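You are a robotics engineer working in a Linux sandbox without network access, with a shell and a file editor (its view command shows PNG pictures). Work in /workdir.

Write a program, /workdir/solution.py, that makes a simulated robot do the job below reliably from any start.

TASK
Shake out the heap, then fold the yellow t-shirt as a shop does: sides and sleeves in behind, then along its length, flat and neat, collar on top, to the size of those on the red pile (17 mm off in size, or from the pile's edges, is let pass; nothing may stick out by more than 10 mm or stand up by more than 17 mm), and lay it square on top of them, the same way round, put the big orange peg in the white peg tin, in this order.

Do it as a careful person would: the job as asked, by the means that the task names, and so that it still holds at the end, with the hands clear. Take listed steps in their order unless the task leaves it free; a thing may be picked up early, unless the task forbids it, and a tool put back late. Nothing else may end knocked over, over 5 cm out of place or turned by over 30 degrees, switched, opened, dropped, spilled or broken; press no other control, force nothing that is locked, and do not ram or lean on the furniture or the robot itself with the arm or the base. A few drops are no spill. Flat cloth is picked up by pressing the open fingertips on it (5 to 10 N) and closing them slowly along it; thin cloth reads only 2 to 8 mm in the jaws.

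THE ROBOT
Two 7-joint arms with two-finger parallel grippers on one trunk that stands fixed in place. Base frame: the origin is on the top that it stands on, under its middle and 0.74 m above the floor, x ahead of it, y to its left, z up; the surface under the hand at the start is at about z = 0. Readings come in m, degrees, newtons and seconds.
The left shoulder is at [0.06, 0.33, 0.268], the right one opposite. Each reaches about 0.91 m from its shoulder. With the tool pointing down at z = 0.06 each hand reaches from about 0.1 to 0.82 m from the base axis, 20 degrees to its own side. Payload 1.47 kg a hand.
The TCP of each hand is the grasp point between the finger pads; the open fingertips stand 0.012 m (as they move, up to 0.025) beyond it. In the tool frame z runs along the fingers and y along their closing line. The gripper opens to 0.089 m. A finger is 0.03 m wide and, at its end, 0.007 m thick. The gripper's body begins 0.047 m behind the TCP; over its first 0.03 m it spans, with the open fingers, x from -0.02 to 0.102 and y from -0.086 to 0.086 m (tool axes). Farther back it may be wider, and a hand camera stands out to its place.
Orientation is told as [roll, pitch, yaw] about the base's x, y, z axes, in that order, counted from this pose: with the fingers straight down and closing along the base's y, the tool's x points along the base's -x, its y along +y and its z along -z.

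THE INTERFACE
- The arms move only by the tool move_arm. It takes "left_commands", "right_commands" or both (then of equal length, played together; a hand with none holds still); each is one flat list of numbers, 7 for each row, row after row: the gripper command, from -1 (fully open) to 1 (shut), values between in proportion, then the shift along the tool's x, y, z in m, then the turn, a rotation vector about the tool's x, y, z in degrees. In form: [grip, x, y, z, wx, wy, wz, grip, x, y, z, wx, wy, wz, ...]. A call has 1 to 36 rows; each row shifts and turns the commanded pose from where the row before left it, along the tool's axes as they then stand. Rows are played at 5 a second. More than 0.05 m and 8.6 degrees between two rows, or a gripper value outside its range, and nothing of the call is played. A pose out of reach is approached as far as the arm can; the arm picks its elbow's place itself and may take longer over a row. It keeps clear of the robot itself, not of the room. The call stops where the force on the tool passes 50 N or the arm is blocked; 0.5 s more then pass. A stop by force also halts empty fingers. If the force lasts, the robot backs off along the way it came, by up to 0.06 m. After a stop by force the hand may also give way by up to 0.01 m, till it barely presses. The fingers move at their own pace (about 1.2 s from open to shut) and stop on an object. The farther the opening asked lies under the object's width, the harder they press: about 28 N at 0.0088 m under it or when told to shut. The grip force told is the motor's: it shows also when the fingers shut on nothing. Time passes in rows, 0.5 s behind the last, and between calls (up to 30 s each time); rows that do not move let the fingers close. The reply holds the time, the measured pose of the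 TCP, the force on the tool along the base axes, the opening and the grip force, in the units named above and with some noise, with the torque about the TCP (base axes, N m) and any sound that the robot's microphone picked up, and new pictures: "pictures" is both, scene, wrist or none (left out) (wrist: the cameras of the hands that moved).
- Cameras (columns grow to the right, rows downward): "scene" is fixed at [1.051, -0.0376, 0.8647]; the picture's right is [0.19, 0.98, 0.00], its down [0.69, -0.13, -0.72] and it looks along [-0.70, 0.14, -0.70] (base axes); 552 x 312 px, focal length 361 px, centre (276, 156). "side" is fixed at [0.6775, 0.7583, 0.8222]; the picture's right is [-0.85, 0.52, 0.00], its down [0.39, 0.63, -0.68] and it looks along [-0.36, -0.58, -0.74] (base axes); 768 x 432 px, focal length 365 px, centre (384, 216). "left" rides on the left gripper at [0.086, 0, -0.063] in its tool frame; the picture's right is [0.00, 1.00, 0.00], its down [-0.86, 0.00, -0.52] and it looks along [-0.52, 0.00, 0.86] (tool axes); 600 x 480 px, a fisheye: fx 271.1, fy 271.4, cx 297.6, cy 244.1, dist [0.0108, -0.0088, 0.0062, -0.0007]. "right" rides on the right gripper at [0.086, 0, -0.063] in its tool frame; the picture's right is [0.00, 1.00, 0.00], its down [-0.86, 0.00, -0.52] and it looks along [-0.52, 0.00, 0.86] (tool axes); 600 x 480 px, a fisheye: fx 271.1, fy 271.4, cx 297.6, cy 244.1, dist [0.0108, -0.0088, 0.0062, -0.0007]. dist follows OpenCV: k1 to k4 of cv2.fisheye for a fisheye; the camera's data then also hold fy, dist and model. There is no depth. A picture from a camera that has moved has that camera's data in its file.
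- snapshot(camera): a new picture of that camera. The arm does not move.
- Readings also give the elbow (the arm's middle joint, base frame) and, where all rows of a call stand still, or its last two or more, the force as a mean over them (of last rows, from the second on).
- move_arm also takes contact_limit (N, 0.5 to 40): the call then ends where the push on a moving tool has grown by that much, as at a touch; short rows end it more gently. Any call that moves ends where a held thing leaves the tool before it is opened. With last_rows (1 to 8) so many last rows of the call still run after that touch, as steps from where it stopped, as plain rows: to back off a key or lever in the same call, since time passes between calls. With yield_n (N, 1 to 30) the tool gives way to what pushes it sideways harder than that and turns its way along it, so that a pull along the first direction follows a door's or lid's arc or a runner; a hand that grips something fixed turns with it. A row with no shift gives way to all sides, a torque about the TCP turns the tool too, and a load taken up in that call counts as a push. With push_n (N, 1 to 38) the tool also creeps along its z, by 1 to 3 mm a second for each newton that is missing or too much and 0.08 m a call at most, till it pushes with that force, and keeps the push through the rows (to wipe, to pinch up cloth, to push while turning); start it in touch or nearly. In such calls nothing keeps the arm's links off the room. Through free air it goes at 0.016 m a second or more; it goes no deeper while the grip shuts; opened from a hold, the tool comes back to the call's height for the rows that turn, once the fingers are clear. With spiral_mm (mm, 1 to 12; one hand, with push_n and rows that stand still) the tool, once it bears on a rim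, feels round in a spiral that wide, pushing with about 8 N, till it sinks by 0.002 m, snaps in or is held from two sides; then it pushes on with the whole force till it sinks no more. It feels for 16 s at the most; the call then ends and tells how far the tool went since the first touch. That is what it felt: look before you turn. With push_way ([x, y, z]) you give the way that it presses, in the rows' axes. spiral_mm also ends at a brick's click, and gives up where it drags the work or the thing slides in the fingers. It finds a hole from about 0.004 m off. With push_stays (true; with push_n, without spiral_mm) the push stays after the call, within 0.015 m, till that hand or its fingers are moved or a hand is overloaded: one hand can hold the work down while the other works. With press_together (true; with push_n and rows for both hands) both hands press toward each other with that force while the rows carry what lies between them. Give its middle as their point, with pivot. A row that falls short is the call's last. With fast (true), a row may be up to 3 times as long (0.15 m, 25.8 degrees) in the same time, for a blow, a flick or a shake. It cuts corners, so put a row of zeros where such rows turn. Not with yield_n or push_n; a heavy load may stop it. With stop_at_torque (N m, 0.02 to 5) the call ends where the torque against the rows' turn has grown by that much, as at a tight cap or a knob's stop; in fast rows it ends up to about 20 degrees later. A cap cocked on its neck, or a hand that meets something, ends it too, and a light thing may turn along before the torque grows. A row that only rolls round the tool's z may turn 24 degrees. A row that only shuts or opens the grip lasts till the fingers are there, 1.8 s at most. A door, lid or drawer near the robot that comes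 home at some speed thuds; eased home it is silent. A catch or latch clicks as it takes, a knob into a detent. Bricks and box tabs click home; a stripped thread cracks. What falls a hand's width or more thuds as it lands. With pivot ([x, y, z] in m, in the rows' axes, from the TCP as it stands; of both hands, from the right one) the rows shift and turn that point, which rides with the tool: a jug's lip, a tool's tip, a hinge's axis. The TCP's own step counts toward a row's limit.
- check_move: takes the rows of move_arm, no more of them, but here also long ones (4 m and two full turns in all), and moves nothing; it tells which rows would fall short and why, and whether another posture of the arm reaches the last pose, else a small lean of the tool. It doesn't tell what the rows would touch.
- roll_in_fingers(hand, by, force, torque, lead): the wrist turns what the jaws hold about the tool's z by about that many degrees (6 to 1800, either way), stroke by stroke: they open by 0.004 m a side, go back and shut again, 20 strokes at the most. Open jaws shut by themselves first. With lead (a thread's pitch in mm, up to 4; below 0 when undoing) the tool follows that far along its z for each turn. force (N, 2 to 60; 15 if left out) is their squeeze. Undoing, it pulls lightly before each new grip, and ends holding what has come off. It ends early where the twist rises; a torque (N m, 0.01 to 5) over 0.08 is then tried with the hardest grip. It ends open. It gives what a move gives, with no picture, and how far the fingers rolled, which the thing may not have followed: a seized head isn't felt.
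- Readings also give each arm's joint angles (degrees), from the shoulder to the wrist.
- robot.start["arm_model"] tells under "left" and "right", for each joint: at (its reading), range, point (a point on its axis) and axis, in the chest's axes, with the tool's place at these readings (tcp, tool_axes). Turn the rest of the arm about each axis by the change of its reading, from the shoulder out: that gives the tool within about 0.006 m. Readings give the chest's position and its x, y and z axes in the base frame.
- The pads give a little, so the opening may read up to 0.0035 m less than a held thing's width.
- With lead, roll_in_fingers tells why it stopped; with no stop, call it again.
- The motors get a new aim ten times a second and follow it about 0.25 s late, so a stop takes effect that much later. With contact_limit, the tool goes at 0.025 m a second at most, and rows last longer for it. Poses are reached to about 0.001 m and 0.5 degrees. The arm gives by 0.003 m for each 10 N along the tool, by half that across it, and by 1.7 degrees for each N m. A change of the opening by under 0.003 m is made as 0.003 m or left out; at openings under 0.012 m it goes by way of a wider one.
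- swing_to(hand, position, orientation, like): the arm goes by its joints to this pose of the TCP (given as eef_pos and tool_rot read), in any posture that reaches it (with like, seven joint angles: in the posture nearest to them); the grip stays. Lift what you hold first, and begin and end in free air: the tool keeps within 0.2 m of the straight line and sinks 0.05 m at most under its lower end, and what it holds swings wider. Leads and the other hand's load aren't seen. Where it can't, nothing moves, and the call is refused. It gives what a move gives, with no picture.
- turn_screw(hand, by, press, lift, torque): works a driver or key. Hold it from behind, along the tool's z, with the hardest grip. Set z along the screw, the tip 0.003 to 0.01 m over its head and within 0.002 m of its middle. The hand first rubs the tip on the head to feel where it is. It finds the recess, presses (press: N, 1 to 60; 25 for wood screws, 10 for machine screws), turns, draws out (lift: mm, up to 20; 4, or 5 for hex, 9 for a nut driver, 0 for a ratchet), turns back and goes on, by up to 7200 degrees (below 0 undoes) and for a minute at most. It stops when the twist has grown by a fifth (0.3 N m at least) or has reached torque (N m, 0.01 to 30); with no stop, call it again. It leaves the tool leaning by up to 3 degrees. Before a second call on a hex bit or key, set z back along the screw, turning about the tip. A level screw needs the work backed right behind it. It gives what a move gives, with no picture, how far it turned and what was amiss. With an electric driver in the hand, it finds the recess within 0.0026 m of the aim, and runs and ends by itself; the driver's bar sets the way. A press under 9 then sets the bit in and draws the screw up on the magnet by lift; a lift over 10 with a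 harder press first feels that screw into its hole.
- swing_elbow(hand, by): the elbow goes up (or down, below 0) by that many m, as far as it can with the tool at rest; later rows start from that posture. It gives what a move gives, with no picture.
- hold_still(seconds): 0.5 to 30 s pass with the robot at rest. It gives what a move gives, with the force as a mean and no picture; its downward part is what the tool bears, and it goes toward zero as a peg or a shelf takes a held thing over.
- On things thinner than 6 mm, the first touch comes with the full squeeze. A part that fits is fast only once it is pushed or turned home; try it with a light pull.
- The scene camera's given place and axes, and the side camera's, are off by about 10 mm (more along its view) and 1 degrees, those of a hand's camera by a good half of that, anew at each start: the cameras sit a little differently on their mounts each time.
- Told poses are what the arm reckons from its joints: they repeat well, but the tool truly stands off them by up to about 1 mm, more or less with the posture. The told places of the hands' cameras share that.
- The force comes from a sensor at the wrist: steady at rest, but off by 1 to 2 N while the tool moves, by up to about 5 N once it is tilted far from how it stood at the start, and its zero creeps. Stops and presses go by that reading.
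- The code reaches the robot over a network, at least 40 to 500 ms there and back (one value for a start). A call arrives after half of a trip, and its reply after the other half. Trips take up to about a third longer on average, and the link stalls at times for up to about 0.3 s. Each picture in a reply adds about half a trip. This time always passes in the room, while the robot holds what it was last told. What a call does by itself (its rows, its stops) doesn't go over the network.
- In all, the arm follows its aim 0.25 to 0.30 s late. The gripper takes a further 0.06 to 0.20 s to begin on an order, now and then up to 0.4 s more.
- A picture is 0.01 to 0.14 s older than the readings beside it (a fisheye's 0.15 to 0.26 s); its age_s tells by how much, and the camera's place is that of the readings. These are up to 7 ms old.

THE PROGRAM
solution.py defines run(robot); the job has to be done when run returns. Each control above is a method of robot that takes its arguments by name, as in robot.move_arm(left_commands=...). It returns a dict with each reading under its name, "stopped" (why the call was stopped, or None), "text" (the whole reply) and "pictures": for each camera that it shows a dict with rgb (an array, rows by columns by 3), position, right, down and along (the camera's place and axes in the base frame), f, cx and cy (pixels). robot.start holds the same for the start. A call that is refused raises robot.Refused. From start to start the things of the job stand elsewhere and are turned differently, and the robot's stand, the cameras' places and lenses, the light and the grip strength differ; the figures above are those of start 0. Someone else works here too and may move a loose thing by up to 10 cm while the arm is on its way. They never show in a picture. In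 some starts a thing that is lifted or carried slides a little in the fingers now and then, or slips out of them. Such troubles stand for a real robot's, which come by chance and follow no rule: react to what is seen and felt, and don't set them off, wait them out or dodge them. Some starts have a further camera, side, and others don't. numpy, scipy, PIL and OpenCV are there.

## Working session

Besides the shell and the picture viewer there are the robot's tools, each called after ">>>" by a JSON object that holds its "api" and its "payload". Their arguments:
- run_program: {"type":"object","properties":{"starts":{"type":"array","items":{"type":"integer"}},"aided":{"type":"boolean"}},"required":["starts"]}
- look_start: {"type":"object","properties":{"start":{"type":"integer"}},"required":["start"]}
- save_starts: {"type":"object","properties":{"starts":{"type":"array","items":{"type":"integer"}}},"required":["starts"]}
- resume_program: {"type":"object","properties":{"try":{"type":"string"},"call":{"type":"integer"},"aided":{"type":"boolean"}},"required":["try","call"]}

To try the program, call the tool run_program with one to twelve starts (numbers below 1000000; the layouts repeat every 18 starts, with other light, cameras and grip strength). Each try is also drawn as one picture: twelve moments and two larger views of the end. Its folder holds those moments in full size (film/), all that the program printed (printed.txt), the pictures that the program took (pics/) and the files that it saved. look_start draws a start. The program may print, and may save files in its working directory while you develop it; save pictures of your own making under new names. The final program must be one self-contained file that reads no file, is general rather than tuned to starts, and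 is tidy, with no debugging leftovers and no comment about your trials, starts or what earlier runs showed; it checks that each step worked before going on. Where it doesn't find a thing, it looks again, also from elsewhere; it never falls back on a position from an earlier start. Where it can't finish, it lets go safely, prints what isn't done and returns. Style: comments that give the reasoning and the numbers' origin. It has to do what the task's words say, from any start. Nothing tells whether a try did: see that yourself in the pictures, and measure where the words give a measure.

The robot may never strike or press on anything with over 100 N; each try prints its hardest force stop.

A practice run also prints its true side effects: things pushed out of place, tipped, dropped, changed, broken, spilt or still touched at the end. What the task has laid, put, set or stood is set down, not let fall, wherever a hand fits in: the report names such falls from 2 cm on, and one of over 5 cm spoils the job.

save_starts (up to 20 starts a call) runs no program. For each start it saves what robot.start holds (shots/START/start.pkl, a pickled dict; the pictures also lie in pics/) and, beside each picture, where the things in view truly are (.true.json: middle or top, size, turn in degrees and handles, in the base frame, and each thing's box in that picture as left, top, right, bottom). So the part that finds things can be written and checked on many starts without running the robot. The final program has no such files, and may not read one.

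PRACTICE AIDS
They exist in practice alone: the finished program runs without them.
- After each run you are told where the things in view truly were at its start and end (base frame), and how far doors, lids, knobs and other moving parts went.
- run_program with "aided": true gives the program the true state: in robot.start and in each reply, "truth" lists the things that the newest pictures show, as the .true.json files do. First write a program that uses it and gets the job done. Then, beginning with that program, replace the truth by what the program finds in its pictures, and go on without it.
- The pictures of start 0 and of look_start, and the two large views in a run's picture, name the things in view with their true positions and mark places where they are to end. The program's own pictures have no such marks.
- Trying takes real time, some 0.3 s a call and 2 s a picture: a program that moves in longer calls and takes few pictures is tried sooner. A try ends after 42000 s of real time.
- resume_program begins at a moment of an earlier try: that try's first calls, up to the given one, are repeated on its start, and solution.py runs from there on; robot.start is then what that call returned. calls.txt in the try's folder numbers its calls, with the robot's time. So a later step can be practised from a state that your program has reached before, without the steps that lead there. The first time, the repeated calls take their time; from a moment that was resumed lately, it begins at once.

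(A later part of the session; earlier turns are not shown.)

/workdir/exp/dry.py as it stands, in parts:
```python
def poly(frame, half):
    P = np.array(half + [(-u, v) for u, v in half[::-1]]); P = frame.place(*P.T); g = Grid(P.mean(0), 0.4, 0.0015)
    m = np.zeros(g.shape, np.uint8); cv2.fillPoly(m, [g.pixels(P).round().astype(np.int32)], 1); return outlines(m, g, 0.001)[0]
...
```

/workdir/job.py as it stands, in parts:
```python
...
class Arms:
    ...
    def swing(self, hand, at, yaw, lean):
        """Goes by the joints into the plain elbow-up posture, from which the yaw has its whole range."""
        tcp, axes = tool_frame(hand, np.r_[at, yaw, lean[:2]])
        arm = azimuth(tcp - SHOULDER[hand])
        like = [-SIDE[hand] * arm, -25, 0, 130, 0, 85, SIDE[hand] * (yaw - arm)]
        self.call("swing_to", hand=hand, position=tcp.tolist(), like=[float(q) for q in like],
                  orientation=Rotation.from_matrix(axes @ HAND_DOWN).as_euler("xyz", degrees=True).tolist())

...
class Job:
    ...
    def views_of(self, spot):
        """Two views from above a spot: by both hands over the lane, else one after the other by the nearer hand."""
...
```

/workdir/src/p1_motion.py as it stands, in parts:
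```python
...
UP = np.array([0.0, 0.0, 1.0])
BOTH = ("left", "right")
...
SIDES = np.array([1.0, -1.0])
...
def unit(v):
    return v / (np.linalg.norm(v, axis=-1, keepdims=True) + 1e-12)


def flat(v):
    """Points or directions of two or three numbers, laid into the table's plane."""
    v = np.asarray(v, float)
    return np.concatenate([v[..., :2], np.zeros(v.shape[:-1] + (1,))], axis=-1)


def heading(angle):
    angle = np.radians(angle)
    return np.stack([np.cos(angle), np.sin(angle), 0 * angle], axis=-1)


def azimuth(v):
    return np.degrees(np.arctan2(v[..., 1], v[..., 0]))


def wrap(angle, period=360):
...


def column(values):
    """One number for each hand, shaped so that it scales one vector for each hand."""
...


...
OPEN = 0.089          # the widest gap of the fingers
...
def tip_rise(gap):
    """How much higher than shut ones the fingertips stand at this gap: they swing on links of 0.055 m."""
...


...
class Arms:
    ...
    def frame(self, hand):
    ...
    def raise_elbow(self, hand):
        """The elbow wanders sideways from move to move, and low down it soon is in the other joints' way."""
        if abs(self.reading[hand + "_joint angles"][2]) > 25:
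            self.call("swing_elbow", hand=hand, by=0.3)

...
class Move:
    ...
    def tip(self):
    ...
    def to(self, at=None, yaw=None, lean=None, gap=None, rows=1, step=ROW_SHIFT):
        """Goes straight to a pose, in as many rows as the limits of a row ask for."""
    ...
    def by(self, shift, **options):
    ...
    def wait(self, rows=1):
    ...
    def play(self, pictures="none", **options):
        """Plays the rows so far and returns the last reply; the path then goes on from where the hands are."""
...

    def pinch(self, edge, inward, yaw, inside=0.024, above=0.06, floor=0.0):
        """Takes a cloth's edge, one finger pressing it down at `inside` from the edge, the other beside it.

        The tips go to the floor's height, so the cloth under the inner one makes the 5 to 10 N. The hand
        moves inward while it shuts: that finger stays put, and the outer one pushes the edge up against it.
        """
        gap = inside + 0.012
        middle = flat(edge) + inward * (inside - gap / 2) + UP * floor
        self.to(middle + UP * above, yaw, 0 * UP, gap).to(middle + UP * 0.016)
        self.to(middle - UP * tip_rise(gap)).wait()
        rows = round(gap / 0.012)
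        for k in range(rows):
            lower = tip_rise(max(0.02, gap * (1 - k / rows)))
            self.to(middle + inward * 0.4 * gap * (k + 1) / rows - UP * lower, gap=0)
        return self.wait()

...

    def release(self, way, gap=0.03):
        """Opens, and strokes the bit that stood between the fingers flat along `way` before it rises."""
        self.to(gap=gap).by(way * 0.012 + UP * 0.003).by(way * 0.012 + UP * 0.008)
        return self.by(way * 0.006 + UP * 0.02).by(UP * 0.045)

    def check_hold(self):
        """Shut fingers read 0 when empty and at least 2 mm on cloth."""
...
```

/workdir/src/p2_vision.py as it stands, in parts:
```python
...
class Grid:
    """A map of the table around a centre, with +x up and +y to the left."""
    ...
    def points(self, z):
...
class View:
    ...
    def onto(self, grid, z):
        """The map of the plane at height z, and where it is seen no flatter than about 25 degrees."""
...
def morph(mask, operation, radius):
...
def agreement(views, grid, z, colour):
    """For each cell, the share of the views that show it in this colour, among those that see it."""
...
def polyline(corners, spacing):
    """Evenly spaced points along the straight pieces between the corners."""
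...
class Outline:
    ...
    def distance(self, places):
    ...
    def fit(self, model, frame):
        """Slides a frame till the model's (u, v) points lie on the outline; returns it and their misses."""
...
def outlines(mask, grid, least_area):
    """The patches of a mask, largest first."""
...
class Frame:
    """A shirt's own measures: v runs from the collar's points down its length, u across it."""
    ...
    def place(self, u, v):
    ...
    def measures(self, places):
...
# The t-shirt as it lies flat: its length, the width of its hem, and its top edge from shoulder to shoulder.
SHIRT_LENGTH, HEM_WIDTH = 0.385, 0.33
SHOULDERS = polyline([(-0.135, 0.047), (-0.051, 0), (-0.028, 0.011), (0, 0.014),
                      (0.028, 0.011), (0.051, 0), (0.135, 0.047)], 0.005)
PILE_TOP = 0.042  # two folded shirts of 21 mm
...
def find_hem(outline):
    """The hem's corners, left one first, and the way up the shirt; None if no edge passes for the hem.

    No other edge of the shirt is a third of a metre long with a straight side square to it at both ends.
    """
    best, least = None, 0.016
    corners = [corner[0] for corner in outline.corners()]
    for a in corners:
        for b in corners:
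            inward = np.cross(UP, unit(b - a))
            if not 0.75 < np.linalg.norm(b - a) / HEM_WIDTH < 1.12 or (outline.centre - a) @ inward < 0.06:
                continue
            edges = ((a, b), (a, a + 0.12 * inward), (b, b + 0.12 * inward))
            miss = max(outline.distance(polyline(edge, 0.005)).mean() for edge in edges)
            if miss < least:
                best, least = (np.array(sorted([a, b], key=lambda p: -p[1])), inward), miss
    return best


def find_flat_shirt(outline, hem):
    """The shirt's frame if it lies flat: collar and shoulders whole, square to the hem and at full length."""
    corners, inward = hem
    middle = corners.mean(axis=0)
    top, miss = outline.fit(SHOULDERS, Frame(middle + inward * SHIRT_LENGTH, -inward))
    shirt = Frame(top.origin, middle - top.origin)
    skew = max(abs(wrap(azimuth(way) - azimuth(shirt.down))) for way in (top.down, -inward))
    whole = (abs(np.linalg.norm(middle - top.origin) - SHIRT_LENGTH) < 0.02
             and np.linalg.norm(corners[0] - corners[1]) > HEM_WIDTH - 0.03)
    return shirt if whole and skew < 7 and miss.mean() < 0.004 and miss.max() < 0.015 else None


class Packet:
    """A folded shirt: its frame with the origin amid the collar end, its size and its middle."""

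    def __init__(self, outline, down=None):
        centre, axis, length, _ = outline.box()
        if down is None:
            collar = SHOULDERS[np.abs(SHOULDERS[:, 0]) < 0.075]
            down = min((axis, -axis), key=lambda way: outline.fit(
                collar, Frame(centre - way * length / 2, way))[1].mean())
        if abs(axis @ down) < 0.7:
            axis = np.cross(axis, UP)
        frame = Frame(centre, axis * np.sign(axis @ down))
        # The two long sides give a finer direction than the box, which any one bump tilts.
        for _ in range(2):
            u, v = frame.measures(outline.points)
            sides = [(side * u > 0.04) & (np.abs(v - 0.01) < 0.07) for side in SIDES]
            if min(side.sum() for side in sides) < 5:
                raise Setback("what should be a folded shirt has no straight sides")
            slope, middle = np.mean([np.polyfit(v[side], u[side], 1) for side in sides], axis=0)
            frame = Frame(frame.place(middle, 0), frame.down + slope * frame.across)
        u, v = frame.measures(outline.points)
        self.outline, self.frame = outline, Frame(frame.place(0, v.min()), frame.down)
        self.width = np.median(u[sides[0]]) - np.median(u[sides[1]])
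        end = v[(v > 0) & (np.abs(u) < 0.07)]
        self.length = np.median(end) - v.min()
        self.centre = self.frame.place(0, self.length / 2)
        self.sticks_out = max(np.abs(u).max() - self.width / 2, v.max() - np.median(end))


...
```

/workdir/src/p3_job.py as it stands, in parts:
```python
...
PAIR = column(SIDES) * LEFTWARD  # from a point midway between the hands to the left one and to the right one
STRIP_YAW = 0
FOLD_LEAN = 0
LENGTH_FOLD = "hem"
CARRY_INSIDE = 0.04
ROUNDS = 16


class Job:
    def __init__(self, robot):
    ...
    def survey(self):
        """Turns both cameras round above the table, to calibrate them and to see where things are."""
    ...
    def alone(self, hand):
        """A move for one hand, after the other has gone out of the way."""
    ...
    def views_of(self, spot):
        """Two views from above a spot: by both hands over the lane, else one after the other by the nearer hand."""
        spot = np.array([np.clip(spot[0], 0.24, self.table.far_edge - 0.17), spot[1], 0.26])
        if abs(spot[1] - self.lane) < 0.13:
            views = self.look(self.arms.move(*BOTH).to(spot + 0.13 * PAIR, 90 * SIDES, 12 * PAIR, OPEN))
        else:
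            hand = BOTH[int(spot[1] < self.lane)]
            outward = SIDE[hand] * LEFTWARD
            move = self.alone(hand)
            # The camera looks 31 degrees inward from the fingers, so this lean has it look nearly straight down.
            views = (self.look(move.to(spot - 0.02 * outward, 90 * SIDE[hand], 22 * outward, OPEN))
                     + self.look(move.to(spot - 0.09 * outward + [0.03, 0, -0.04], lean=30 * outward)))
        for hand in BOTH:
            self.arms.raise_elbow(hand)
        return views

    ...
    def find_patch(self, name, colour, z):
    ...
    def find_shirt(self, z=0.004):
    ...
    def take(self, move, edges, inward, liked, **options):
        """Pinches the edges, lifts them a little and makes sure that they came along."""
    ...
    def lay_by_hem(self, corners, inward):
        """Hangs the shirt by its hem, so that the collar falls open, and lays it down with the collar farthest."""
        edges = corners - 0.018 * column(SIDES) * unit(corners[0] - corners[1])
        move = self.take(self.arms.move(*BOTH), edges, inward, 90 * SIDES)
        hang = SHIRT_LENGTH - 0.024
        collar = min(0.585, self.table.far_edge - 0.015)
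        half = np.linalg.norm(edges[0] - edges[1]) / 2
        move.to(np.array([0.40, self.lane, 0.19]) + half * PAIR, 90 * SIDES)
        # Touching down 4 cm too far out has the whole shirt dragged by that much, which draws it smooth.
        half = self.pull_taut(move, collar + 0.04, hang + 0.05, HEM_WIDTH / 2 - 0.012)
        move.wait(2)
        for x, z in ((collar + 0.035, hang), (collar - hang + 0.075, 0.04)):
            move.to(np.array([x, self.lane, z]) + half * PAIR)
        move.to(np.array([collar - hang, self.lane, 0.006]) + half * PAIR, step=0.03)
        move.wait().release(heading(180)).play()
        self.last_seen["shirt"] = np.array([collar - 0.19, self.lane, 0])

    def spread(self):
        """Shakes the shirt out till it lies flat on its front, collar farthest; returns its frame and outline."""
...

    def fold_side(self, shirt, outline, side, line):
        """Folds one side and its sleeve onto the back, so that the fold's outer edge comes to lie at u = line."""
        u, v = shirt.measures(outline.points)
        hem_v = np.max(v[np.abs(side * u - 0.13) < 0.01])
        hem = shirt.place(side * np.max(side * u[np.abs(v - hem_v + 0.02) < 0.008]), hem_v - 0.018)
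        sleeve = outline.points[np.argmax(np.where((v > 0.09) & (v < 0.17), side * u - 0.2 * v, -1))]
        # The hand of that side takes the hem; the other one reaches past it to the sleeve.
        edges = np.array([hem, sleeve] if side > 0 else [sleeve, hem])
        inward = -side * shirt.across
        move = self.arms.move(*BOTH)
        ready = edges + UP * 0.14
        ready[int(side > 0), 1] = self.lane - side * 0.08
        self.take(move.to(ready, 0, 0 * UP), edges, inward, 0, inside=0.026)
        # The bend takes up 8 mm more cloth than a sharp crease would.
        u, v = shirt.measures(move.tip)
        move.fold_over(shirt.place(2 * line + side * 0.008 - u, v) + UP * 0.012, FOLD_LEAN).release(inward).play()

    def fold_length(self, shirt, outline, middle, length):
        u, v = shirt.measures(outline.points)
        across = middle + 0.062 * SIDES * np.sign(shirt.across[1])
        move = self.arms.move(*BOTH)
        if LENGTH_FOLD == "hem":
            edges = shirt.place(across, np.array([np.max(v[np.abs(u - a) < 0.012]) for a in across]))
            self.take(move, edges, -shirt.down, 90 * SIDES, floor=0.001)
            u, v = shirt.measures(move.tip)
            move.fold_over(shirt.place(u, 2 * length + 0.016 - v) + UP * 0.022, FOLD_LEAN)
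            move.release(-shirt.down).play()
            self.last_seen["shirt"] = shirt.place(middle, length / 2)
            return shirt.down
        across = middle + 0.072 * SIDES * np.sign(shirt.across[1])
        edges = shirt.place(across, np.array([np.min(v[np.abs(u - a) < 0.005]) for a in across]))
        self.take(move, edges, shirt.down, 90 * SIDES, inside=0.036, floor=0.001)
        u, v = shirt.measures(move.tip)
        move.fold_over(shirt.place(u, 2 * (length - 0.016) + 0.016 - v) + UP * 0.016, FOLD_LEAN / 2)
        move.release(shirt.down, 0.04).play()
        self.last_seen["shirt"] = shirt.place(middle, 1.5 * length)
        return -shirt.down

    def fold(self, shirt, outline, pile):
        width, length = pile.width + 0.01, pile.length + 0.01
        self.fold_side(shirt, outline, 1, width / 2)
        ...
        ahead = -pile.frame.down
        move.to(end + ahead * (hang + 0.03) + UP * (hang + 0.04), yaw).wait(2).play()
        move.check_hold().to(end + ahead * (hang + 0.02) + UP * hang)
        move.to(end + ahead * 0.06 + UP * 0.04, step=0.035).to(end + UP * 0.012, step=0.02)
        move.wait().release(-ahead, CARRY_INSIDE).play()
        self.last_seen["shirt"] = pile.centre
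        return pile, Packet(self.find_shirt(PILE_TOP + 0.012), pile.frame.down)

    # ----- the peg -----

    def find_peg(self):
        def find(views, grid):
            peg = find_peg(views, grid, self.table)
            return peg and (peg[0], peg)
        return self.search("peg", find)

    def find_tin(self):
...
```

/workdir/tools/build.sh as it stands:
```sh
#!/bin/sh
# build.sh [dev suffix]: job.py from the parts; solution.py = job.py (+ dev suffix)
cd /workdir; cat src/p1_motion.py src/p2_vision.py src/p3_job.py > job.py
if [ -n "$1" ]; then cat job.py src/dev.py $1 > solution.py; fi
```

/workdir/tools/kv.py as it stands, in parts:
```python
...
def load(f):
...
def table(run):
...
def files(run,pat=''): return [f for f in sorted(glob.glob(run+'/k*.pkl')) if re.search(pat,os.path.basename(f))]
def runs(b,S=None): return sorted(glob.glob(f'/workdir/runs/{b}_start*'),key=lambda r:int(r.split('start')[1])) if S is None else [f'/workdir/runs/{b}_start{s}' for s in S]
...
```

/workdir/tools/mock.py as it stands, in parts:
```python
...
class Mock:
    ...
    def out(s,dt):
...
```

```bash
cd /workdir
python3 - <<'E'
p='src/p1_motion.py'; s=open(p).read()
a=s.index("    def pinch("); b=s.index("    def release(")
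s=s[:a]+'''    def pinch(self, edge, inward, yaw, inside=0.024, above=0.06, thickness=0.0, floor=0.0):
        """Takes a cloth's edge, one finger pressing it down at `inside` from the edge, the other beside it.

        The hand moves inward while it shuts: the inner finger stays put, and the outer one pushes the edge up
        against it. With `thickness` the hand leans so that the outer finger reaches the table and no layer
        slips under it; aiming 2 mm too deep makes the 5 to 10 N.
        """
        def lean(gap):
            return inward * np.degrees(np.arcsin(thickness / (max(gap, 0.01 + 1.5 * thickness) + 0.007)))

        gap = inside + 0.012
        middle = flat(edge) + inward * column(inside - gap / 2) + UP * (floor + max(thickness / 2 - 0.002, -thickness))
        self.to(middle + UP * above, yaw, lean(gap), gap).to(middle + UP * (0.016 + thickness))
        self.to(middle - UP * tip_rise(gap)).wait()
        rows = round(gap / 0.012)
        for k in range(rows):
            lower = tip_rise(max(0.02, gap * (1 - k / rows)))
            self.to(middle + inward * 0.4 * gap * (k + 1) / rows - UP * lower, None, lean(gap * (1 - (k + 1) / rows)), 0)
        return self.wait()

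    def fold_over(self, end, lean=0, turn=0):
        """Carries pinched cloth over to `end` on a tent-shaped way, on which the flap never pulls at its fold."""
        start, yaw, first = self.tip.copy(), self.yaw.copy(), flat(self.lean)
        half = np.linalg.norm(flat(end - start), axis=1, keepdims=True) / 2
        rows = max(6, int(np.ceil(half.max() / 0.013)), int(np.abs(turn).max() / 7.5))
        for k in np.arange(1, rows + 1) / rows:
            s = (k + (1 - np.cos(np.pi * k)) / 2) / 2
            height = half * (0.375 * np.sqrt(max(0, 1 - (2 * s - 1) ** 2)) + 0.45 * (1 - abs(2 * s - 1)))
            self.to(start + (end - start) * s + UP * (height + 0.004 * (k < 1)), yaw + turn * k,
                    first * (1 - k) + unit(flat(start - end)) * lean * k)
        return self

'''+s[b:]
s=s.replace('''        if abs(self.reading[hand + "_joint angles"][2]) > 25:
''','''        if abs(np.prod(np.sin(np.radians(self.reading[hand + "_joint angles"][1:3])))) > 0.17:
''')
open(p,'w').write(s)

p='src/p2_vision.py'; s=open(p).read()
a=s.index("def find_flat_shirt"); b=s.index("class Packet")
s=s[:a]+'''def find_flat_shirt(outline, hem):
    """The shirt's frame if it lies flat: collar and shoulders whole, square to the sides and at full length."""
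    corners, inward = hem
    middle = corners.mean(axis=0)
    sides = [outline.points[outline.tree.query(corner + 0.15 * inward)[1]] - corner for corner in corners]
    along = Frame(middle, -sum(sides))
    u, v = along.measures(outline.points)
    top, miss = outline.fit(SHOULDERS, Frame(along.place(0, v[np.abs(u) < 0.08].min()), along.down))
    shirt = Frame(top.origin, middle - top.origin)
    skew = max(abs(wrap(azimuth(way) - azimuth(shirt.down))) for way in (top.down, along.down))
    whole = abs(np.linalg.norm(middle - top.origin) / SHIRT_LENGTH - 1) < 0.1
    return shirt if whole and skew < 7 and miss.mean() < 0.005 and miss.max() < 0.02 else None


'''+s[b:]
s=s.replace("SHIRT_LENGTH, HEM_WIDTH = 0.385, 0.33","SHIRT_LENGTH, HEM_WIDTH = 0.41, 0.315")
s=s.replace("if not 0.75 < np.linalg.norm(b - a) / HEM_WIDTH < 1.12","if not 0.78 < np.linalg.norm(b - a) / HEM_WIDTH < 1.15")
s=s.replace('''            edges = ((a, b), (a, a + 0.12 * inward), (b, b + 0.12 * inward))
            miss = max(outline.distance(polyline(edge, 0.005)).mean() for edge in edges)
''','''            # A hem may be cut askew by 8 degrees.
            sides = [0.12 * heading(azimuth(inward) + skew) for skew in (-6, 0, 6)]
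            miss = min(max(outline.distance(polyline(edge, 0.005)).mean()
                           for edge in ((a, b), (a, a + side), (b, b + side))) for side in sides)
''')
open(p,'w').write(s)

p='src/p3_job.py'; s=open(p).read()
s=s.replace("spot + 0.13 * PAIR, 90 * SIDES, 12 * PAIR, OPEN","spot + 0.11 * PAIR, 90 * SIDES, 0 * UP, OPEN")
s=s.replace("hang = SHIRT_LENGTH - 0.024\n        collar = min(0.585, self.table.far_edge - 0.015)","hang = SHIRT_LENGTH - 0.02\n        collar = min(0.615, self.table.far_edge - 0.015)")
s=s.replace("collar + 0.04, hang + 0.05, HEM_WIDTH / 2 - 0.012)","collar + 0.03, hang + 0.04, HEM_WIDTH / 2 - 0.005)").replace("(collar + 0.035, hang)","(collar + 0.025, hang)")
s=s.replace("""STRIP_YAW = 0
FOLD_LEAN = 0
LENGTH_FOLD = "hem"
CARRY_INSIDE = 0.04
""","""STRIP_YAW = 0
FOLD_LEAN = 0
SIDE_PINCH = {1: (0.0025, 0.024, 0.018, 0), -1: (0.0025, 0.024, 0.018, 0)}
LENGTH_FOLD = "hem"
CARRY_INSIDE = 0.03
LEAD_U = 0.0
CLIMB = 0.10
""")
a=s.index("    def fold_side("); b=s.index("    # ----- the peg -----")
s=s[:a]+'''    def fold_side(self, shirt, outline, side, line):
        """Folds one side and its sleeve onto the back, so that the fold's outer edge comes to lie at u = line."""
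        thickness, inside, up, slant = SIDE_PINCH[side]
        u, v = shirt.measures(outline.points)
        hem_v = np.max(v[np.abs(side * u - 0.12) < 0.01])
        hem = shirt.place(side * np.max(side * u[np.abs(v - hem_v + 0.03) < 0.008]), hem_v - up)
        sleeve = outline.points[np.argmax(np.where((v > 0.09) & (v < 0.17), side * u - 0.2 * v, -1))]
        # The hand of that side takes the hem; the other one reaches past it to the sleeve.
        order = np.s_[::side]
        edges = np.array([hem, sleeve])[order]
        inward = -side * shirt.across
        turn = np.array([side * slant, 0])[order]
        move = self.arms.move(*BOTH)
        ready = edges + UP * 0.14
        ready[int(side > 0), 1] = self.lane - side * 0.08
        self.take(move.to(ready, turn, 0 * UP), edges, heading(azimuth(inward) + turn), turn, inside=inside, thickness=thickness)
        # The bend takes up 8 mm more cloth than a sharp crease would.
        u, v = shirt.measures(move.tip)
        line = line - side * 0.03 * (v - 0.11)
        move.fold_over(shirt.place(2 * line + side * 0.008 - u, v) + UP * 0.012, FOLD_LEAN, -2 * turn)
        move.release(heading(azimuth(inward) - turn)).play()

    def fold_length(self, shirt, outline, middle, length):
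        u, v = shirt.measures(outline.points)
        across = middle + 0.062 * SIDES * np.sign(shirt.across[1])
        move = self.arms.move(*BOTH)
        if LENGTH_FOLD == "hem":
            edges = shirt.place(across, np.array([np.max(v[np.abs(u - a) < 0.012]) for a in across]))
            self.take(move, edges, -shirt.down, 90 * SIDES, thickness=0.005)
            u, v = shirt.measures(move.tip)
            move.fold_over(shirt.place(u, 2 * length + 0.016 - v) + UP * 0.022, FOLD_LEAN)
            move.release(-shirt.down).play()
            self.last_seen["shirt"] = shirt.place(middle, length / 2)
            return shirt.down
        across = middle + 0.072 * SIDES * np.sign(shirt.across[1])
        edges = shirt.place(across, np.array([np.min(v[np.abs(u - a) < 0.005]) for a in across]))
        self.take(move, edges, shirt.down, 90 * SIDES, inside=0.036, thickness=0.004)
        u, v = shirt.measures(move.tip)
        move.by(-shirt.down * 0.07 + UP * 0.01, step=0.025)
        move.fold_over(shirt.place(u, 2 * (length - 0.016) + 0.016 - v - 0.07) + UP * 0.016, FOLD_LEAN / 2)
        move.release(shirt.down, 0.04).play()
        self.last_seen["shirt"] = shirt.place(middle, 1.5 * length - 0.07)
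        return -shirt.down

    def fold(self, shirt, outline, pile):
        width, length = pile.width + 0.01, pile.length + 0.01
        self.fold_side(shirt, outline, 1, width / 2)
        outline = self.find_shirt(0.006)
        u, v = shirt.measures(outline.points)
        first = np.median(u[(u > 0) & (v > 0.06) & (v < 0.2)])
        self.fold_side(shirt, outline, -1, first - width)
        outline = self.find_shirt(0.006)
        u, v = shirt.measures(outline.points)
        body = (v > 0.06) & (v < 0.34)
        middle = (np.median(u[body & (u > 0)]) + np.median(u[body & (u < 0)])) / 2
        down = self.fold_length(shirt, outline, middle, length + v.min())
        return Packet(self.find_shirt(0.012), down)

    def turn_over(self, packet, bearing):
        """Hangs the packet by both ends of its fold, and lays it down face up with the fold toward `bearing`."""
        inward = -packet.frame.down
        edges = packet.frame.place(0.064 * SIDES, np.full(2, packet.length))
        move = self.take(self.arms.move(*BOTH), edges, inward, 90 * SIDES, inside=0.028, thickness=0.008)
        hang = packet.length - 0.015
        start, yaw = flat(move.tip), move.yaw.copy()
        move.to(start + inward * 0.03 + UP * 0.06, lean=0 * UP).to(start + inward * 0.13 + UP * (hang - 0.02))
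        move.to(start + inward * 0.14 + UP * (hang + 0.04))
        turn, way = wrap(bearing - azimuth(inward)), heading(bearing)
        apart = start - start.mean(axis=0)
        here, spot = move.tip.mean(axis=0), np.array([0.46, self.lane, 0]) - way * 0.15
        for k in np.linspace(0, 1, 2 + int(abs(turn) / 8))[1:]:
            pair = Rotation.from_rotvec(UP * turn * k, degrees=True).apply(apart)
            move.to(here + flat(spot - here) * k + pair, yaw + turn * k)
        move.wait().play()
        move.to(spot + pair + way * 0.01 + UP * hang).to(spot + pair + way * (hang - 0.03) + UP * 0.05, step=0.04)
        move.to(spot + pair + way * (hang + 0.03) + UP * 0.014, step=0.025)
        move.wait().to(gap=0.035).by(way * 0.004 + UP * 0.02).by(UP * 0.05).play()
        self.last_seen["shirt"] = spot + way * 0.14
        return Packet(self.find_shirt(0.012), way)

    # ----- stacking -----

    def find_pile(self):
        return Packet(self.find_patch("pile", red, PILE_TOP - 0.005))

    def stack(self, packet):
        """Draws the packet by its fold over the table and up onto the pile; it follows as a trailer does."""
        pile = self.find_pile()
        move = self.alone("left")
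        corner = abs(LEAD_U) > 0.08
        edge = packet.frame.place(LEAD_U, packet.length - 0.008 * corner)
        inward = unit(packet.centre - edge) if corner else -packet.frame.down
        liked = azimuth(-inward) - 90
        self.take(move.to(edge + UP * 0.18, liked, 0 * UP), edge, inward, liked, inside=CARRY_INSIDE, thickness=0.006)
        held = flat(move.tip[0])
        u, v = packet.frame.measures(held)
        end = pile.frame.place(u, v + (pile.length - packet.length) / 2)
        first, last = unit(held - packet.centre), unit(end - pile.centre)
        bend = pile.centre - last * (0.235 + 0.5 * abs(LEAD_U))
        axle, twist = held - first * 0.17, move.yaw[0] - azimuth(first)
        way = unit(bend - axle)

        def steer(axle, bearing, z, step=0.035):
            move.to(axle + heading(bearing) * (0.17 - 0.35 * max(0, z - 0.03)) + UP * z, bearing + twist, 0 * UP, step=step)

        def turn(axle, old, new, z):
            for bearing in np.linspace(old, new, 2 + int(abs(new - old) / 8))[1:]:
                steer(axle, bearing, z)

        turn(axle, azimuth(first), azimuth(way), 0.02)
        steer(bend - way * min(0.2, np.linalg.norm(bend - axle) / 2), azimuth(way), 0.025)
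        steer(bend, azimuth(way), CLIMB)
        move.play()
        turn(bend, azimuth(way), azimuth(last) % 360, CLIMB)
        move.play()
        move.check_hold().to(end - last * 0.11 + UP * CLIMB, step=0.025)
        move.to(end + UP * (PILE_TOP + 0.012), step=0.02)
        move.wait().to(gap=0.035).by(last * 0.004 + UP * 0.02).by(UP * 0.05).play()
        self.last_seen["shirt"] = pile.centre
        return pile, Packet(self.find_shirt(PILE_TOP + 0.012), pile.frame.down)

    def hang_over(self, packet):
        pile = self.find_pile()
        move = self.alone("left")
        corner = abs(LEAD_U) > 0.08
        edge = packet.frame.place(-LEAD_U, packet.length - 0.008 * corner)
        inward = unit(packet.centre - edge)
        liked = azimuth(inward) - 90
        self.take(move.to(edge + UP * 0.18, liked, 0 * UP), edge, inward, liked, inside=CARRY_INSIDE, thickness=0.006)
        start = flat(move.tip[0])
        u, v = packet.frame.measures(start)
        end = pile.frame.place(-u, v + (pile.length - packet.length) / 2) + UP * PILE_TOP
        ahead = unit(flat(pile.centre - end))
        hang = np.linalg.norm(start - packet.centre) + np.linalg.norm(edge - packet.centre)
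        yaw = move.yaw + (azimuth(-ahead) - azimuth(inward)) % 360
        move.to(start + inward * 0.03 + UP * 0.06, lean=0 * UP).to(start + inward * 0.15 + UP * (hang - 0.02))
        move.to(start + inward * 0.16 + UP * (hang + 0.08)).play()
        move.to(end + ahead * (hang + 0.03) + UP * (hang + 0.04), yaw).wait(2).play()
        move.check_hold().to(end + ahead * (hang + 0.02) + UP * hang)
        move.to(end + ahead * 0.06 + UP * 0.04, step=0.035).to(end + UP * 0.012, step=0.02)
        move.wait().to(gap=0.035).by(-ahead * 0.004 + UP * 0.02).by(UP * 0.05).play()
        self.last_seen["shirt"] = pile.centre
        return pile, Packet(self.find_shirt(PILE_TOP + 0.012), pile.frame.down)

'''+s[b:]
open(p,'w').write(s)
E
cat > exp/e014.py <<'E'
SCENE = {'fold_side', 'fold_length', 'stack', 'turn_over', 'hang_over'}
T = 0.0025
A, B, C, D, E, F, G = (T, .024, .018, 0), (T, .024, .045, 0), (T, .017, .018, 0), (T, .034, .018, 0), (0, .024, .018, 0), (T, .028, .002, 45), (0, .024, .045, 0)
V = {0: (A, E, 0, 'hem', 0, .10), 3: (A, B, 30, 'hem', 0, .08), 4: (C, D, 0, 'hem', 0, .12), 5: (F, A, 0, 'collar', 0, .10), 7: (B, C, 0, 'collar', -.05, .10),
     15: (D, F, 15, 'collar', 0, .085), 1: (C, G, 30, 'hem', -.088, .11), 8: (F, B, 15, 'hem', -.088, .09), 9: (A, C, 15, 'hem', -.05, .10),
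     2: (B, D, 15, 'hem', 0, .10), 16: (G, A, 0, 'hang', 0, 0), 14: (D, F, 0, 'hang', -.088, 0)}
a, b, FOLD_LEAN, HOW, LEAD_U, CLIMB = V[START % 18]; SIDE_PINCH = {1: a, -1: b}; LENGTH_FOLD = 'collar' if HOW == 'collar' else 'hem'; ROUNDS = 6
def say(tag, p): print('%s %.3f x %.3f out %.3f' % (tag, p.width, p.length, p.sticks_out), file=sys.stderr)
def rest(j, sh, o, pile):
    p = j.fold(sh, o, pile); say('folded', p)
    if HOW == 'hem': p = j.turn_over(p, 75); say('turned', p)
    pile, p = (j.hang_over if HOW == 'hang' else j.stack)(p); say('stacked', p); print(np.round(pile.frame.measures(p.frame.origin), 3), file=sys.stderr)
def main(robot):
    j = Job(robot); j.survey(); pile = j.find_pile()
    sh, o = j.spread(); print('FLAT', sh.origin, azimuth(sh.down)); rest(j, sh, o, pile)
E
tools/build.sh exp/e014.py
python3 - <<'E'
import sys; sys.path.insert(0,'/workdir/tools')
from kv import *
for r in runs('013'):
  s=r.split('start')[1]; out=[]
  for n,f in enumerate(files(r,'k(0[4-8]|10)_spread')):
    d=load(f); g=Grid(d['centre'],np.array([.36,.42]),.0015)
    seen=sum(v.onto(g,.004)[1] for v in d['V'])>0
    m=agreement(d['V'],g,.004,yellow)>.85
    idx=ndimage.distance_transform_edt(~seen,return_distances=False,return_indices=True); m=m[tuple(idx)]
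    m&=g.points(0)[...,0]<table(r).far_edge-.004
    o=outlines(morph(morph(m,cv2.MORPH_CLOSE,2),cv2.MORPH_OPEN,2),g,.008)[0]
    h=find_hem(o); sh=h and find_flat_shirt(o,h)
    out.append('%s:%s'%(f[-13:-11],'-' if not h else 'hem' if not sh else 'FLAT%+.0f'%azimuth(-sh.down)))
  print(s,*out)
E
```

```text
0 04:- 05:hem 06:FLAT+1 07:FLAT+1 08:FLAT+2
1 04:- 05:hem 06:FLAT+5 07:FLAT+3 08:FLAT+3
2 04:hem 05:FLAT+3 06:FLAT+5 07:FLAT+4 08:hem
3 04:- 05:hem 06:FLAT+5 07:FLAT+4 08:FLAT+1
4 04:- 05:hem 06:FLAT+9 07:FLAT+10 08:FLAT+10
5 04:- 05:hem 06:FLAT+5 07:FLAT+5 08:FLAT+6
7 04:- 05:hem 06:FLAT-4 07:FLAT-4
8 04:hem 05:hem 06:FLAT+6 07:FLAT+3 08:FLAT+4
9 04:- 05:hem 06:FLAT+4 07:FLAT+3 08:FLAT+0
14 04:hem 05:FLAT+6 06:FLAT+7 07:FLAT+7 08:-
15 04:- 05:hem 06:FLAT+8 07:FLAT+5 08:FLAT+5
16 04:- 05:hem 06:FLAT-2 07:FLAT-2 08:FLAT+3
```

```bash
cd /workdir && cat >> tools/kv.py <<'E'
def outline_of(f,z=None):
    d=load(f); g=Grid(d['centre'],np.array([.36,.42]),.0015); z=z or d['z']
    seen=sum(v.onto(g,z)[1] for v in d['V'])>0
    m=agreement(d['V'],g,z,yellow)>.85
    idx=ndimage.distance_transform_edt(~seen,return_distances=False,return_indices=True); m=m[tuple(idx)]
    m&=g.points(0)[...,0]<table(os.path.dirname(f)).far_edge-.004
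    return outlines(morph(morph(m,cv2.MORPH_CLOSE,2),cv2.MORPH_OPEN,2),g,.008)[0]
E
python3 - <<'E'
import sys; sys.path.insert(0,'/workdir/tools')
from kv import *
for r in runs('013'):
  s=r.split('start')[1]; out=[]
  for n,f in enumerate(files(r,'k(0[4-8]|10)_spread')):
    o=outline_of(f); corners=[c[0] for c in o.corners()]; best=(1,0)
    for a in corners:
      for b in corners:
        inward=np.cross(UP,unit(b-a))
        if not 0.78<np.linalg.norm(b-a)/HEM_WIDTH<1.15 or (o.centre-a)@inward<0.06: continue
        sides=[0.12*heading(azimuth(inward)+k) for k in (-6,0,6)]
        miss=min(max(o.distance(polyline(e,.005)).mean() for e in ((a,b),(a,a+d),(b,b+d))) for d in sides)
        best=min(best,(miss,np.linalg.norm(b-a)))
    out.append('%s:%.1f/%.0f'%(f[-13:-11],best[0]*1000,best[1]*1000))
  print(s,*out)
E
cat > tools/mock3.py <<'E'
"""kinematic mock of fold/turn/stack for an exp file"""
import sys,io,contextlib,types; sys.path.insert(0,'/workdir/tools'); sys.path.insert(0,'/workdir')
from mock import *
Mock.hold_still=lambda s,seconds:s.out(1); Mock.swing_elbow=lambda s,hand,by:s.out(2)
for n in map(int,sys.argv[2:]):
    G_={'START':n}; exec(open('/workdir/job.py').read()+'\nimport sys\n'+open('/workdir/exp/dry.py').read().split('def attempt')[0]+open(sys.argv[1]).read(),G_); J=types.SimpleNamespace(**G_)
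    T=lay(n); heap=np.array(T['yellow t-shirt']['centre']); peg=np.array(T['big orange peg']['centre']); P=T['folded red t-shirt']
    m=Mock(n); j=J.Job(m)
    for k,h in enumerate(J.BOTH): j.arms.swing(h,np.array([0.36,0.28*J.SIDES[k],0.275]),140*J.SIDES[k],10*J.heading(140*J.SIDES[k]))
    j.table=types.SimpleNamespace(far_edge=round((heap[0]+0.12-0.03)/0.05)*0.05+0.03); j.lane=np.clip(0,peg[1]+0.265,P['centre'][1]-0.36)
    J.Job.look=lambda j,m:(m.wait(2).play(),[])[1]
    def find_pile(j):
        j.views_of(np.array(P['centre'])); d=-J.heading(P['yaw']+90); return J.Packet(J.poly(J.Frame(np.array(P['centre'])-d*0.11,d),J.PACK))
    J.Job.find_pile=find_pile; pile=j.find_pile()
    sh=J.Frame([min(0.615,j.table.far_edge-0.015),j.lane,0],J.heading(180)); k=[0]
    def find_shirt(z=0):
        k[0]+=1; c=j.last_seen.get('shirt',np.array([0.4,j.lane,0])); j.views_of(c)
        if k[0]<=2: return J.poly(sh,[J.FULL,J.STRIP][k[0]-1])
        d=sys._getframe(1).f_locals; d=d.get('down',d.get('way',pile.frame.down)); return J.poly(J.Frame(c-d*0.11,d),J.PACK)
    j.find_shirt=find_shirt; j.views_of(sh.place(0,0.2)); print('==',n,'lane %.2f'%j.lane,file=sys.stderr)
    with contextlib.redirect_stdout(io.StringIO()): J.rest(j,sh,J.poly(sh,J.FULL),pile)
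    print('   clock',round(m.st['clock']),'calls',m.n,file=sys.stderr)
E
python3 tools/mock3.py exp/e014.py 0 3 4 5 7 15 1 8 9 2 16 14 2>&1 | grep -vE "^(folded|turned|stacked|\[)"
```

```text
0 04:21.6/311 05:5.2/314 06:4.4/319 07:4.5/315 08:5.3/320
1 04:24.4/295 05:9.4/302 06:7.5/310 07:5.0/313 08:4.4/319
2 04:9.9/308 05:9.2/313 06:7.4/316 07:8.9/314 08:15.8/274
3 04:18.3/295 05:9.7/310 06:4.0/314 07:7.5/318 08:6.2/315
4 04:21.6/297 05:10.9/305 06:6.1/309 07:7.8/314 08:11.2/312
5 04:20.7/317 05:7.7/310 06:8.7/310 07:8.0/308 08:7.2/309
7 04:25.5/281 05:12.6/309 06:8.2/311 07:7.9/311
8 04:14.9/302 05:8.9/312 06:5.4/321 07:6.8/320 08:7.8/319
9 04:20.9/302 05:6.8/302 06:9.0/304 07:9.8/300 08:11.1/303
14 04:9.4/312 05:10.8/309 06:9.2/309 07:8.3/311 08:23.5/267
15 04:20.4/273 05:9.1/270 06:4.2/313 07:5.3/312 08:4.2/316
16 04:22.5/308 05:12.0/290 06:10.2/295 07:9.0/296 08:9.7/304
== 0 lane 0.00
MOCK call 17 left [ 0.359 -0.128  0.274] 0.546 222
MOCK call 18 left [ 0.362 -0.119  0.234] 0.521 221
MOCK call 19 left [0.441 0.103 0.202] 0.42 347
MOCK call 20 left [0.457 0.1   0.285] 0.478 480
MOCK call 22 left [0.436 0.14  0.284] 0.453 477
MOCK call 23 left [0.27  0.424 0.241] 0.247 432
MOCK call 24 left [0.287 0.399 0.239] 0.263 430
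MOCK call 25 left [0.443 0.082 0.044] 0.383 391
MOCK call 26 left [0.322 0.497 0.124] 0.266 398
MOCK call 27 left [0.301 0.504 0.124] 0.255 394
MOCK call 28 left [0.24  0.498 0.283] 0.276 408
MOCK call 29 left [0.27  0.425 0.241] 0.247 432
   clock 109 calls 29
== 3 lane 0.05
MOCK call 16 left [ 0.359 -0.077  0.274] 0.51 219
MOCK call 17 left [ 0.362 -0.068  0.234] 0.485 218
MOCK call 18 left [0.441 0.154 0.202] 0.399 341
MOCK call 19 left [0.457 0.151 0.285] 0.46 474
MOCK call 21 left [0.444 0.195 0.284] 0.441 469
MOCK call 22 left [0.365 0.473 0.241] 0.304 430
MOCK call 23 left [0.374 0.448 0.239] 0.314 426
MOCK call 24 left [0.472 0.13  0.044] 0.385 374
MOCK call 25 left [0.414 0.574 0.105] 0.37 415
MOCK call 26 left [0.395 0.574 0.104] 0.355 414
MOCK call 27 left [0.332 0.545 0.283] 0.333 413
MOCK call 28 left [0.362 0.472 0.241] 0.302 430
   clock 108 calls 28
== 4 lane 0.00
MOCK call 18 left [ 0.359 -0.128  0.274] 0.546 222
MOCK call 19 left [ 0.362 -0.119  0.234] 0.521 221
MOCK call 20 left [0.441 0.103 0.202] 0.42 347
MOCK call 21 left [0.457 0.1   0.285] 0.478 480
MOCK call 23 left [0.44  0.145 0.284] 0.455 476
MOCK call 24 left [0.334 0.428 0.241] 0.286 435
MOCK call 25 left [0.346 0.403 0.239] 0.3 432
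MOCK call 26 left [0.464 0.08  0.044] 0.402 382
MOCK call 27 left [0.396 0.51  0.144] 0.338 410
MOCK call 28 left [0.372 0.515 0.144] 0.322 407
MOCK call 29 left [0.301 0.501 0.283] 0.308 416
MOCK call 30 left [0.331 0.428 0.241] 0.284 435
   clock 110 calls 30
== 5 lane 0.00
   clock 94 calls 25
== 7 lane 0.03
   clock 94 calls 25
== 15 lane 0.00
   clock 95 calls 26
== 1 lane 0.01
MOCK call 17 left [ 0.359 -0.117  0.274] 0.538 221
MOCK call 18 left [ 0.362 -0.108  0.234] 0.513 220
MOCK call 19 left [0.441 0.114 0.202] 0.415 345
MOCK call 20 left [0.457 0.111 0.285] 0.474 479
MOCK call 22 left [0.443 0.154 0.284] 0.454 475
MOCK call 23 left [0.359 0.419 0.241] 0.306 438
MOCK call 24 left [0.364 0.386 0.237] 0.316 436
MOCK call 25 left [0.421 0.111 0.038] 0.322 410
MOCK call 26 left [0.461 0.499 0.048] 0.362 339
MOCK call 27 left [0.387 0.643 0.135] 0.401 470
MOCK call 28 left [0.276 0.417 0.099] 0.187 492
MOCK call 29 left [0.283 0.426 0.165] 0.232 484
MOCK call 30 left [0.357 0.418 0.241] 0.305 438
   clock 114 calls 30
== 8 lane -0.03
MOCK call 17 left [ 0.359 -0.16   0.274] 0.57 224
MOCK call 18 left [ 0.362 -0.151  0.234] 0.545 223
MOCK call 19 left [0.441 0.071 0.202] 0.435 350
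MOCK call 20 left [0.457 0.068 0.285] 0.492 483
MOCK call 22 left [0.44  0.107 0.284] 0.472 480
MOCK call 23 left [0.38  0.226 0.241] 0.396 468
MOCK call 24 left [0.382 0.21  0.237] 0.4 463
MOCK call 25 left [0.421 0.068 0.038] 0.344 415
MOCK call 26 left [0.466 0.382 0.114] 0.353 467
MOCK call 27 left [0.242 0.282 0.099] 0.151 489
MOCK call 28 left [0.269 0.286 0.182] 0.235 482
MOCK call 29 left [0.377 0.226 0.241] 0.394 468
   clock 111 calls 29
== 9 lane 0.00
MOCK call 17 left [ 0.359 -0.128  0.274] 0.546 222
MOCK call 18 left [ 0.362 -0.119  0.234] 0.521 221
MOCK call 19 left [0.441 0.103 0.202] 0.42 347
MOCK call 20 left [0.457 0.1   0.285] 0.478 480
MOCK call 22 left [0.434 0.139 0.284] 0.454 477
MOCK call 23 left [0.324 0.296 0.241] 0.326 459
MOCK call 24 left [0.333 0.282 0.239] 0.335 454
MOCK call 25 left [0.444 0.095 0.038] 0.369 369
MOCK call 26 left [0.375 0.475 0.124] 0.299 438
MOCK call 27 left [0.217 0.327 0.098] 0.145 464
MOCK call 28 left [0.234 0.337 0.182] 0.209 460
MOCK call 29 left [0.321 0.295 0.241] 0.325 459
   clock 110 calls 29
== 2 lane 0.04
MOCK call 17 left [ 0.359 -0.093  0.274] 0.521 220
MOCK call 18 left [ 0.362 -0.084  0.234] 0.496 219
MOCK call 19 left [0.441 0.138 0.202] 0.405 343
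MOCK call 20 left [0.457 0.135 0.285] 0.465 476
MOCK call 22 left [0.436 0.174 0.284] 0.441 473
MOCK call 23 left [0.27  0.444 0.241] 0.242 428
MOCK call 24 left [0.287 0.42  0.239] 0.258 426
MOCK call 25 left [0.436 0.118 0.044] 0.359 390
MOCK call 26 left [0.292 0.559 0.124] 0.28 414
MOCK call 27 left [0.27  0.555 0.124] 0.264 411
MOCK call 28 left [0.24  0.517 0.283] 0.278 405
MOCK call 29 left [0.27  0.444 0.241] 0.242 428
   clock 109 calls 29
== 16 lane -0.06
   clock 90 calls 25
== 14 lane 0.08
   clock 97 calls 26
```

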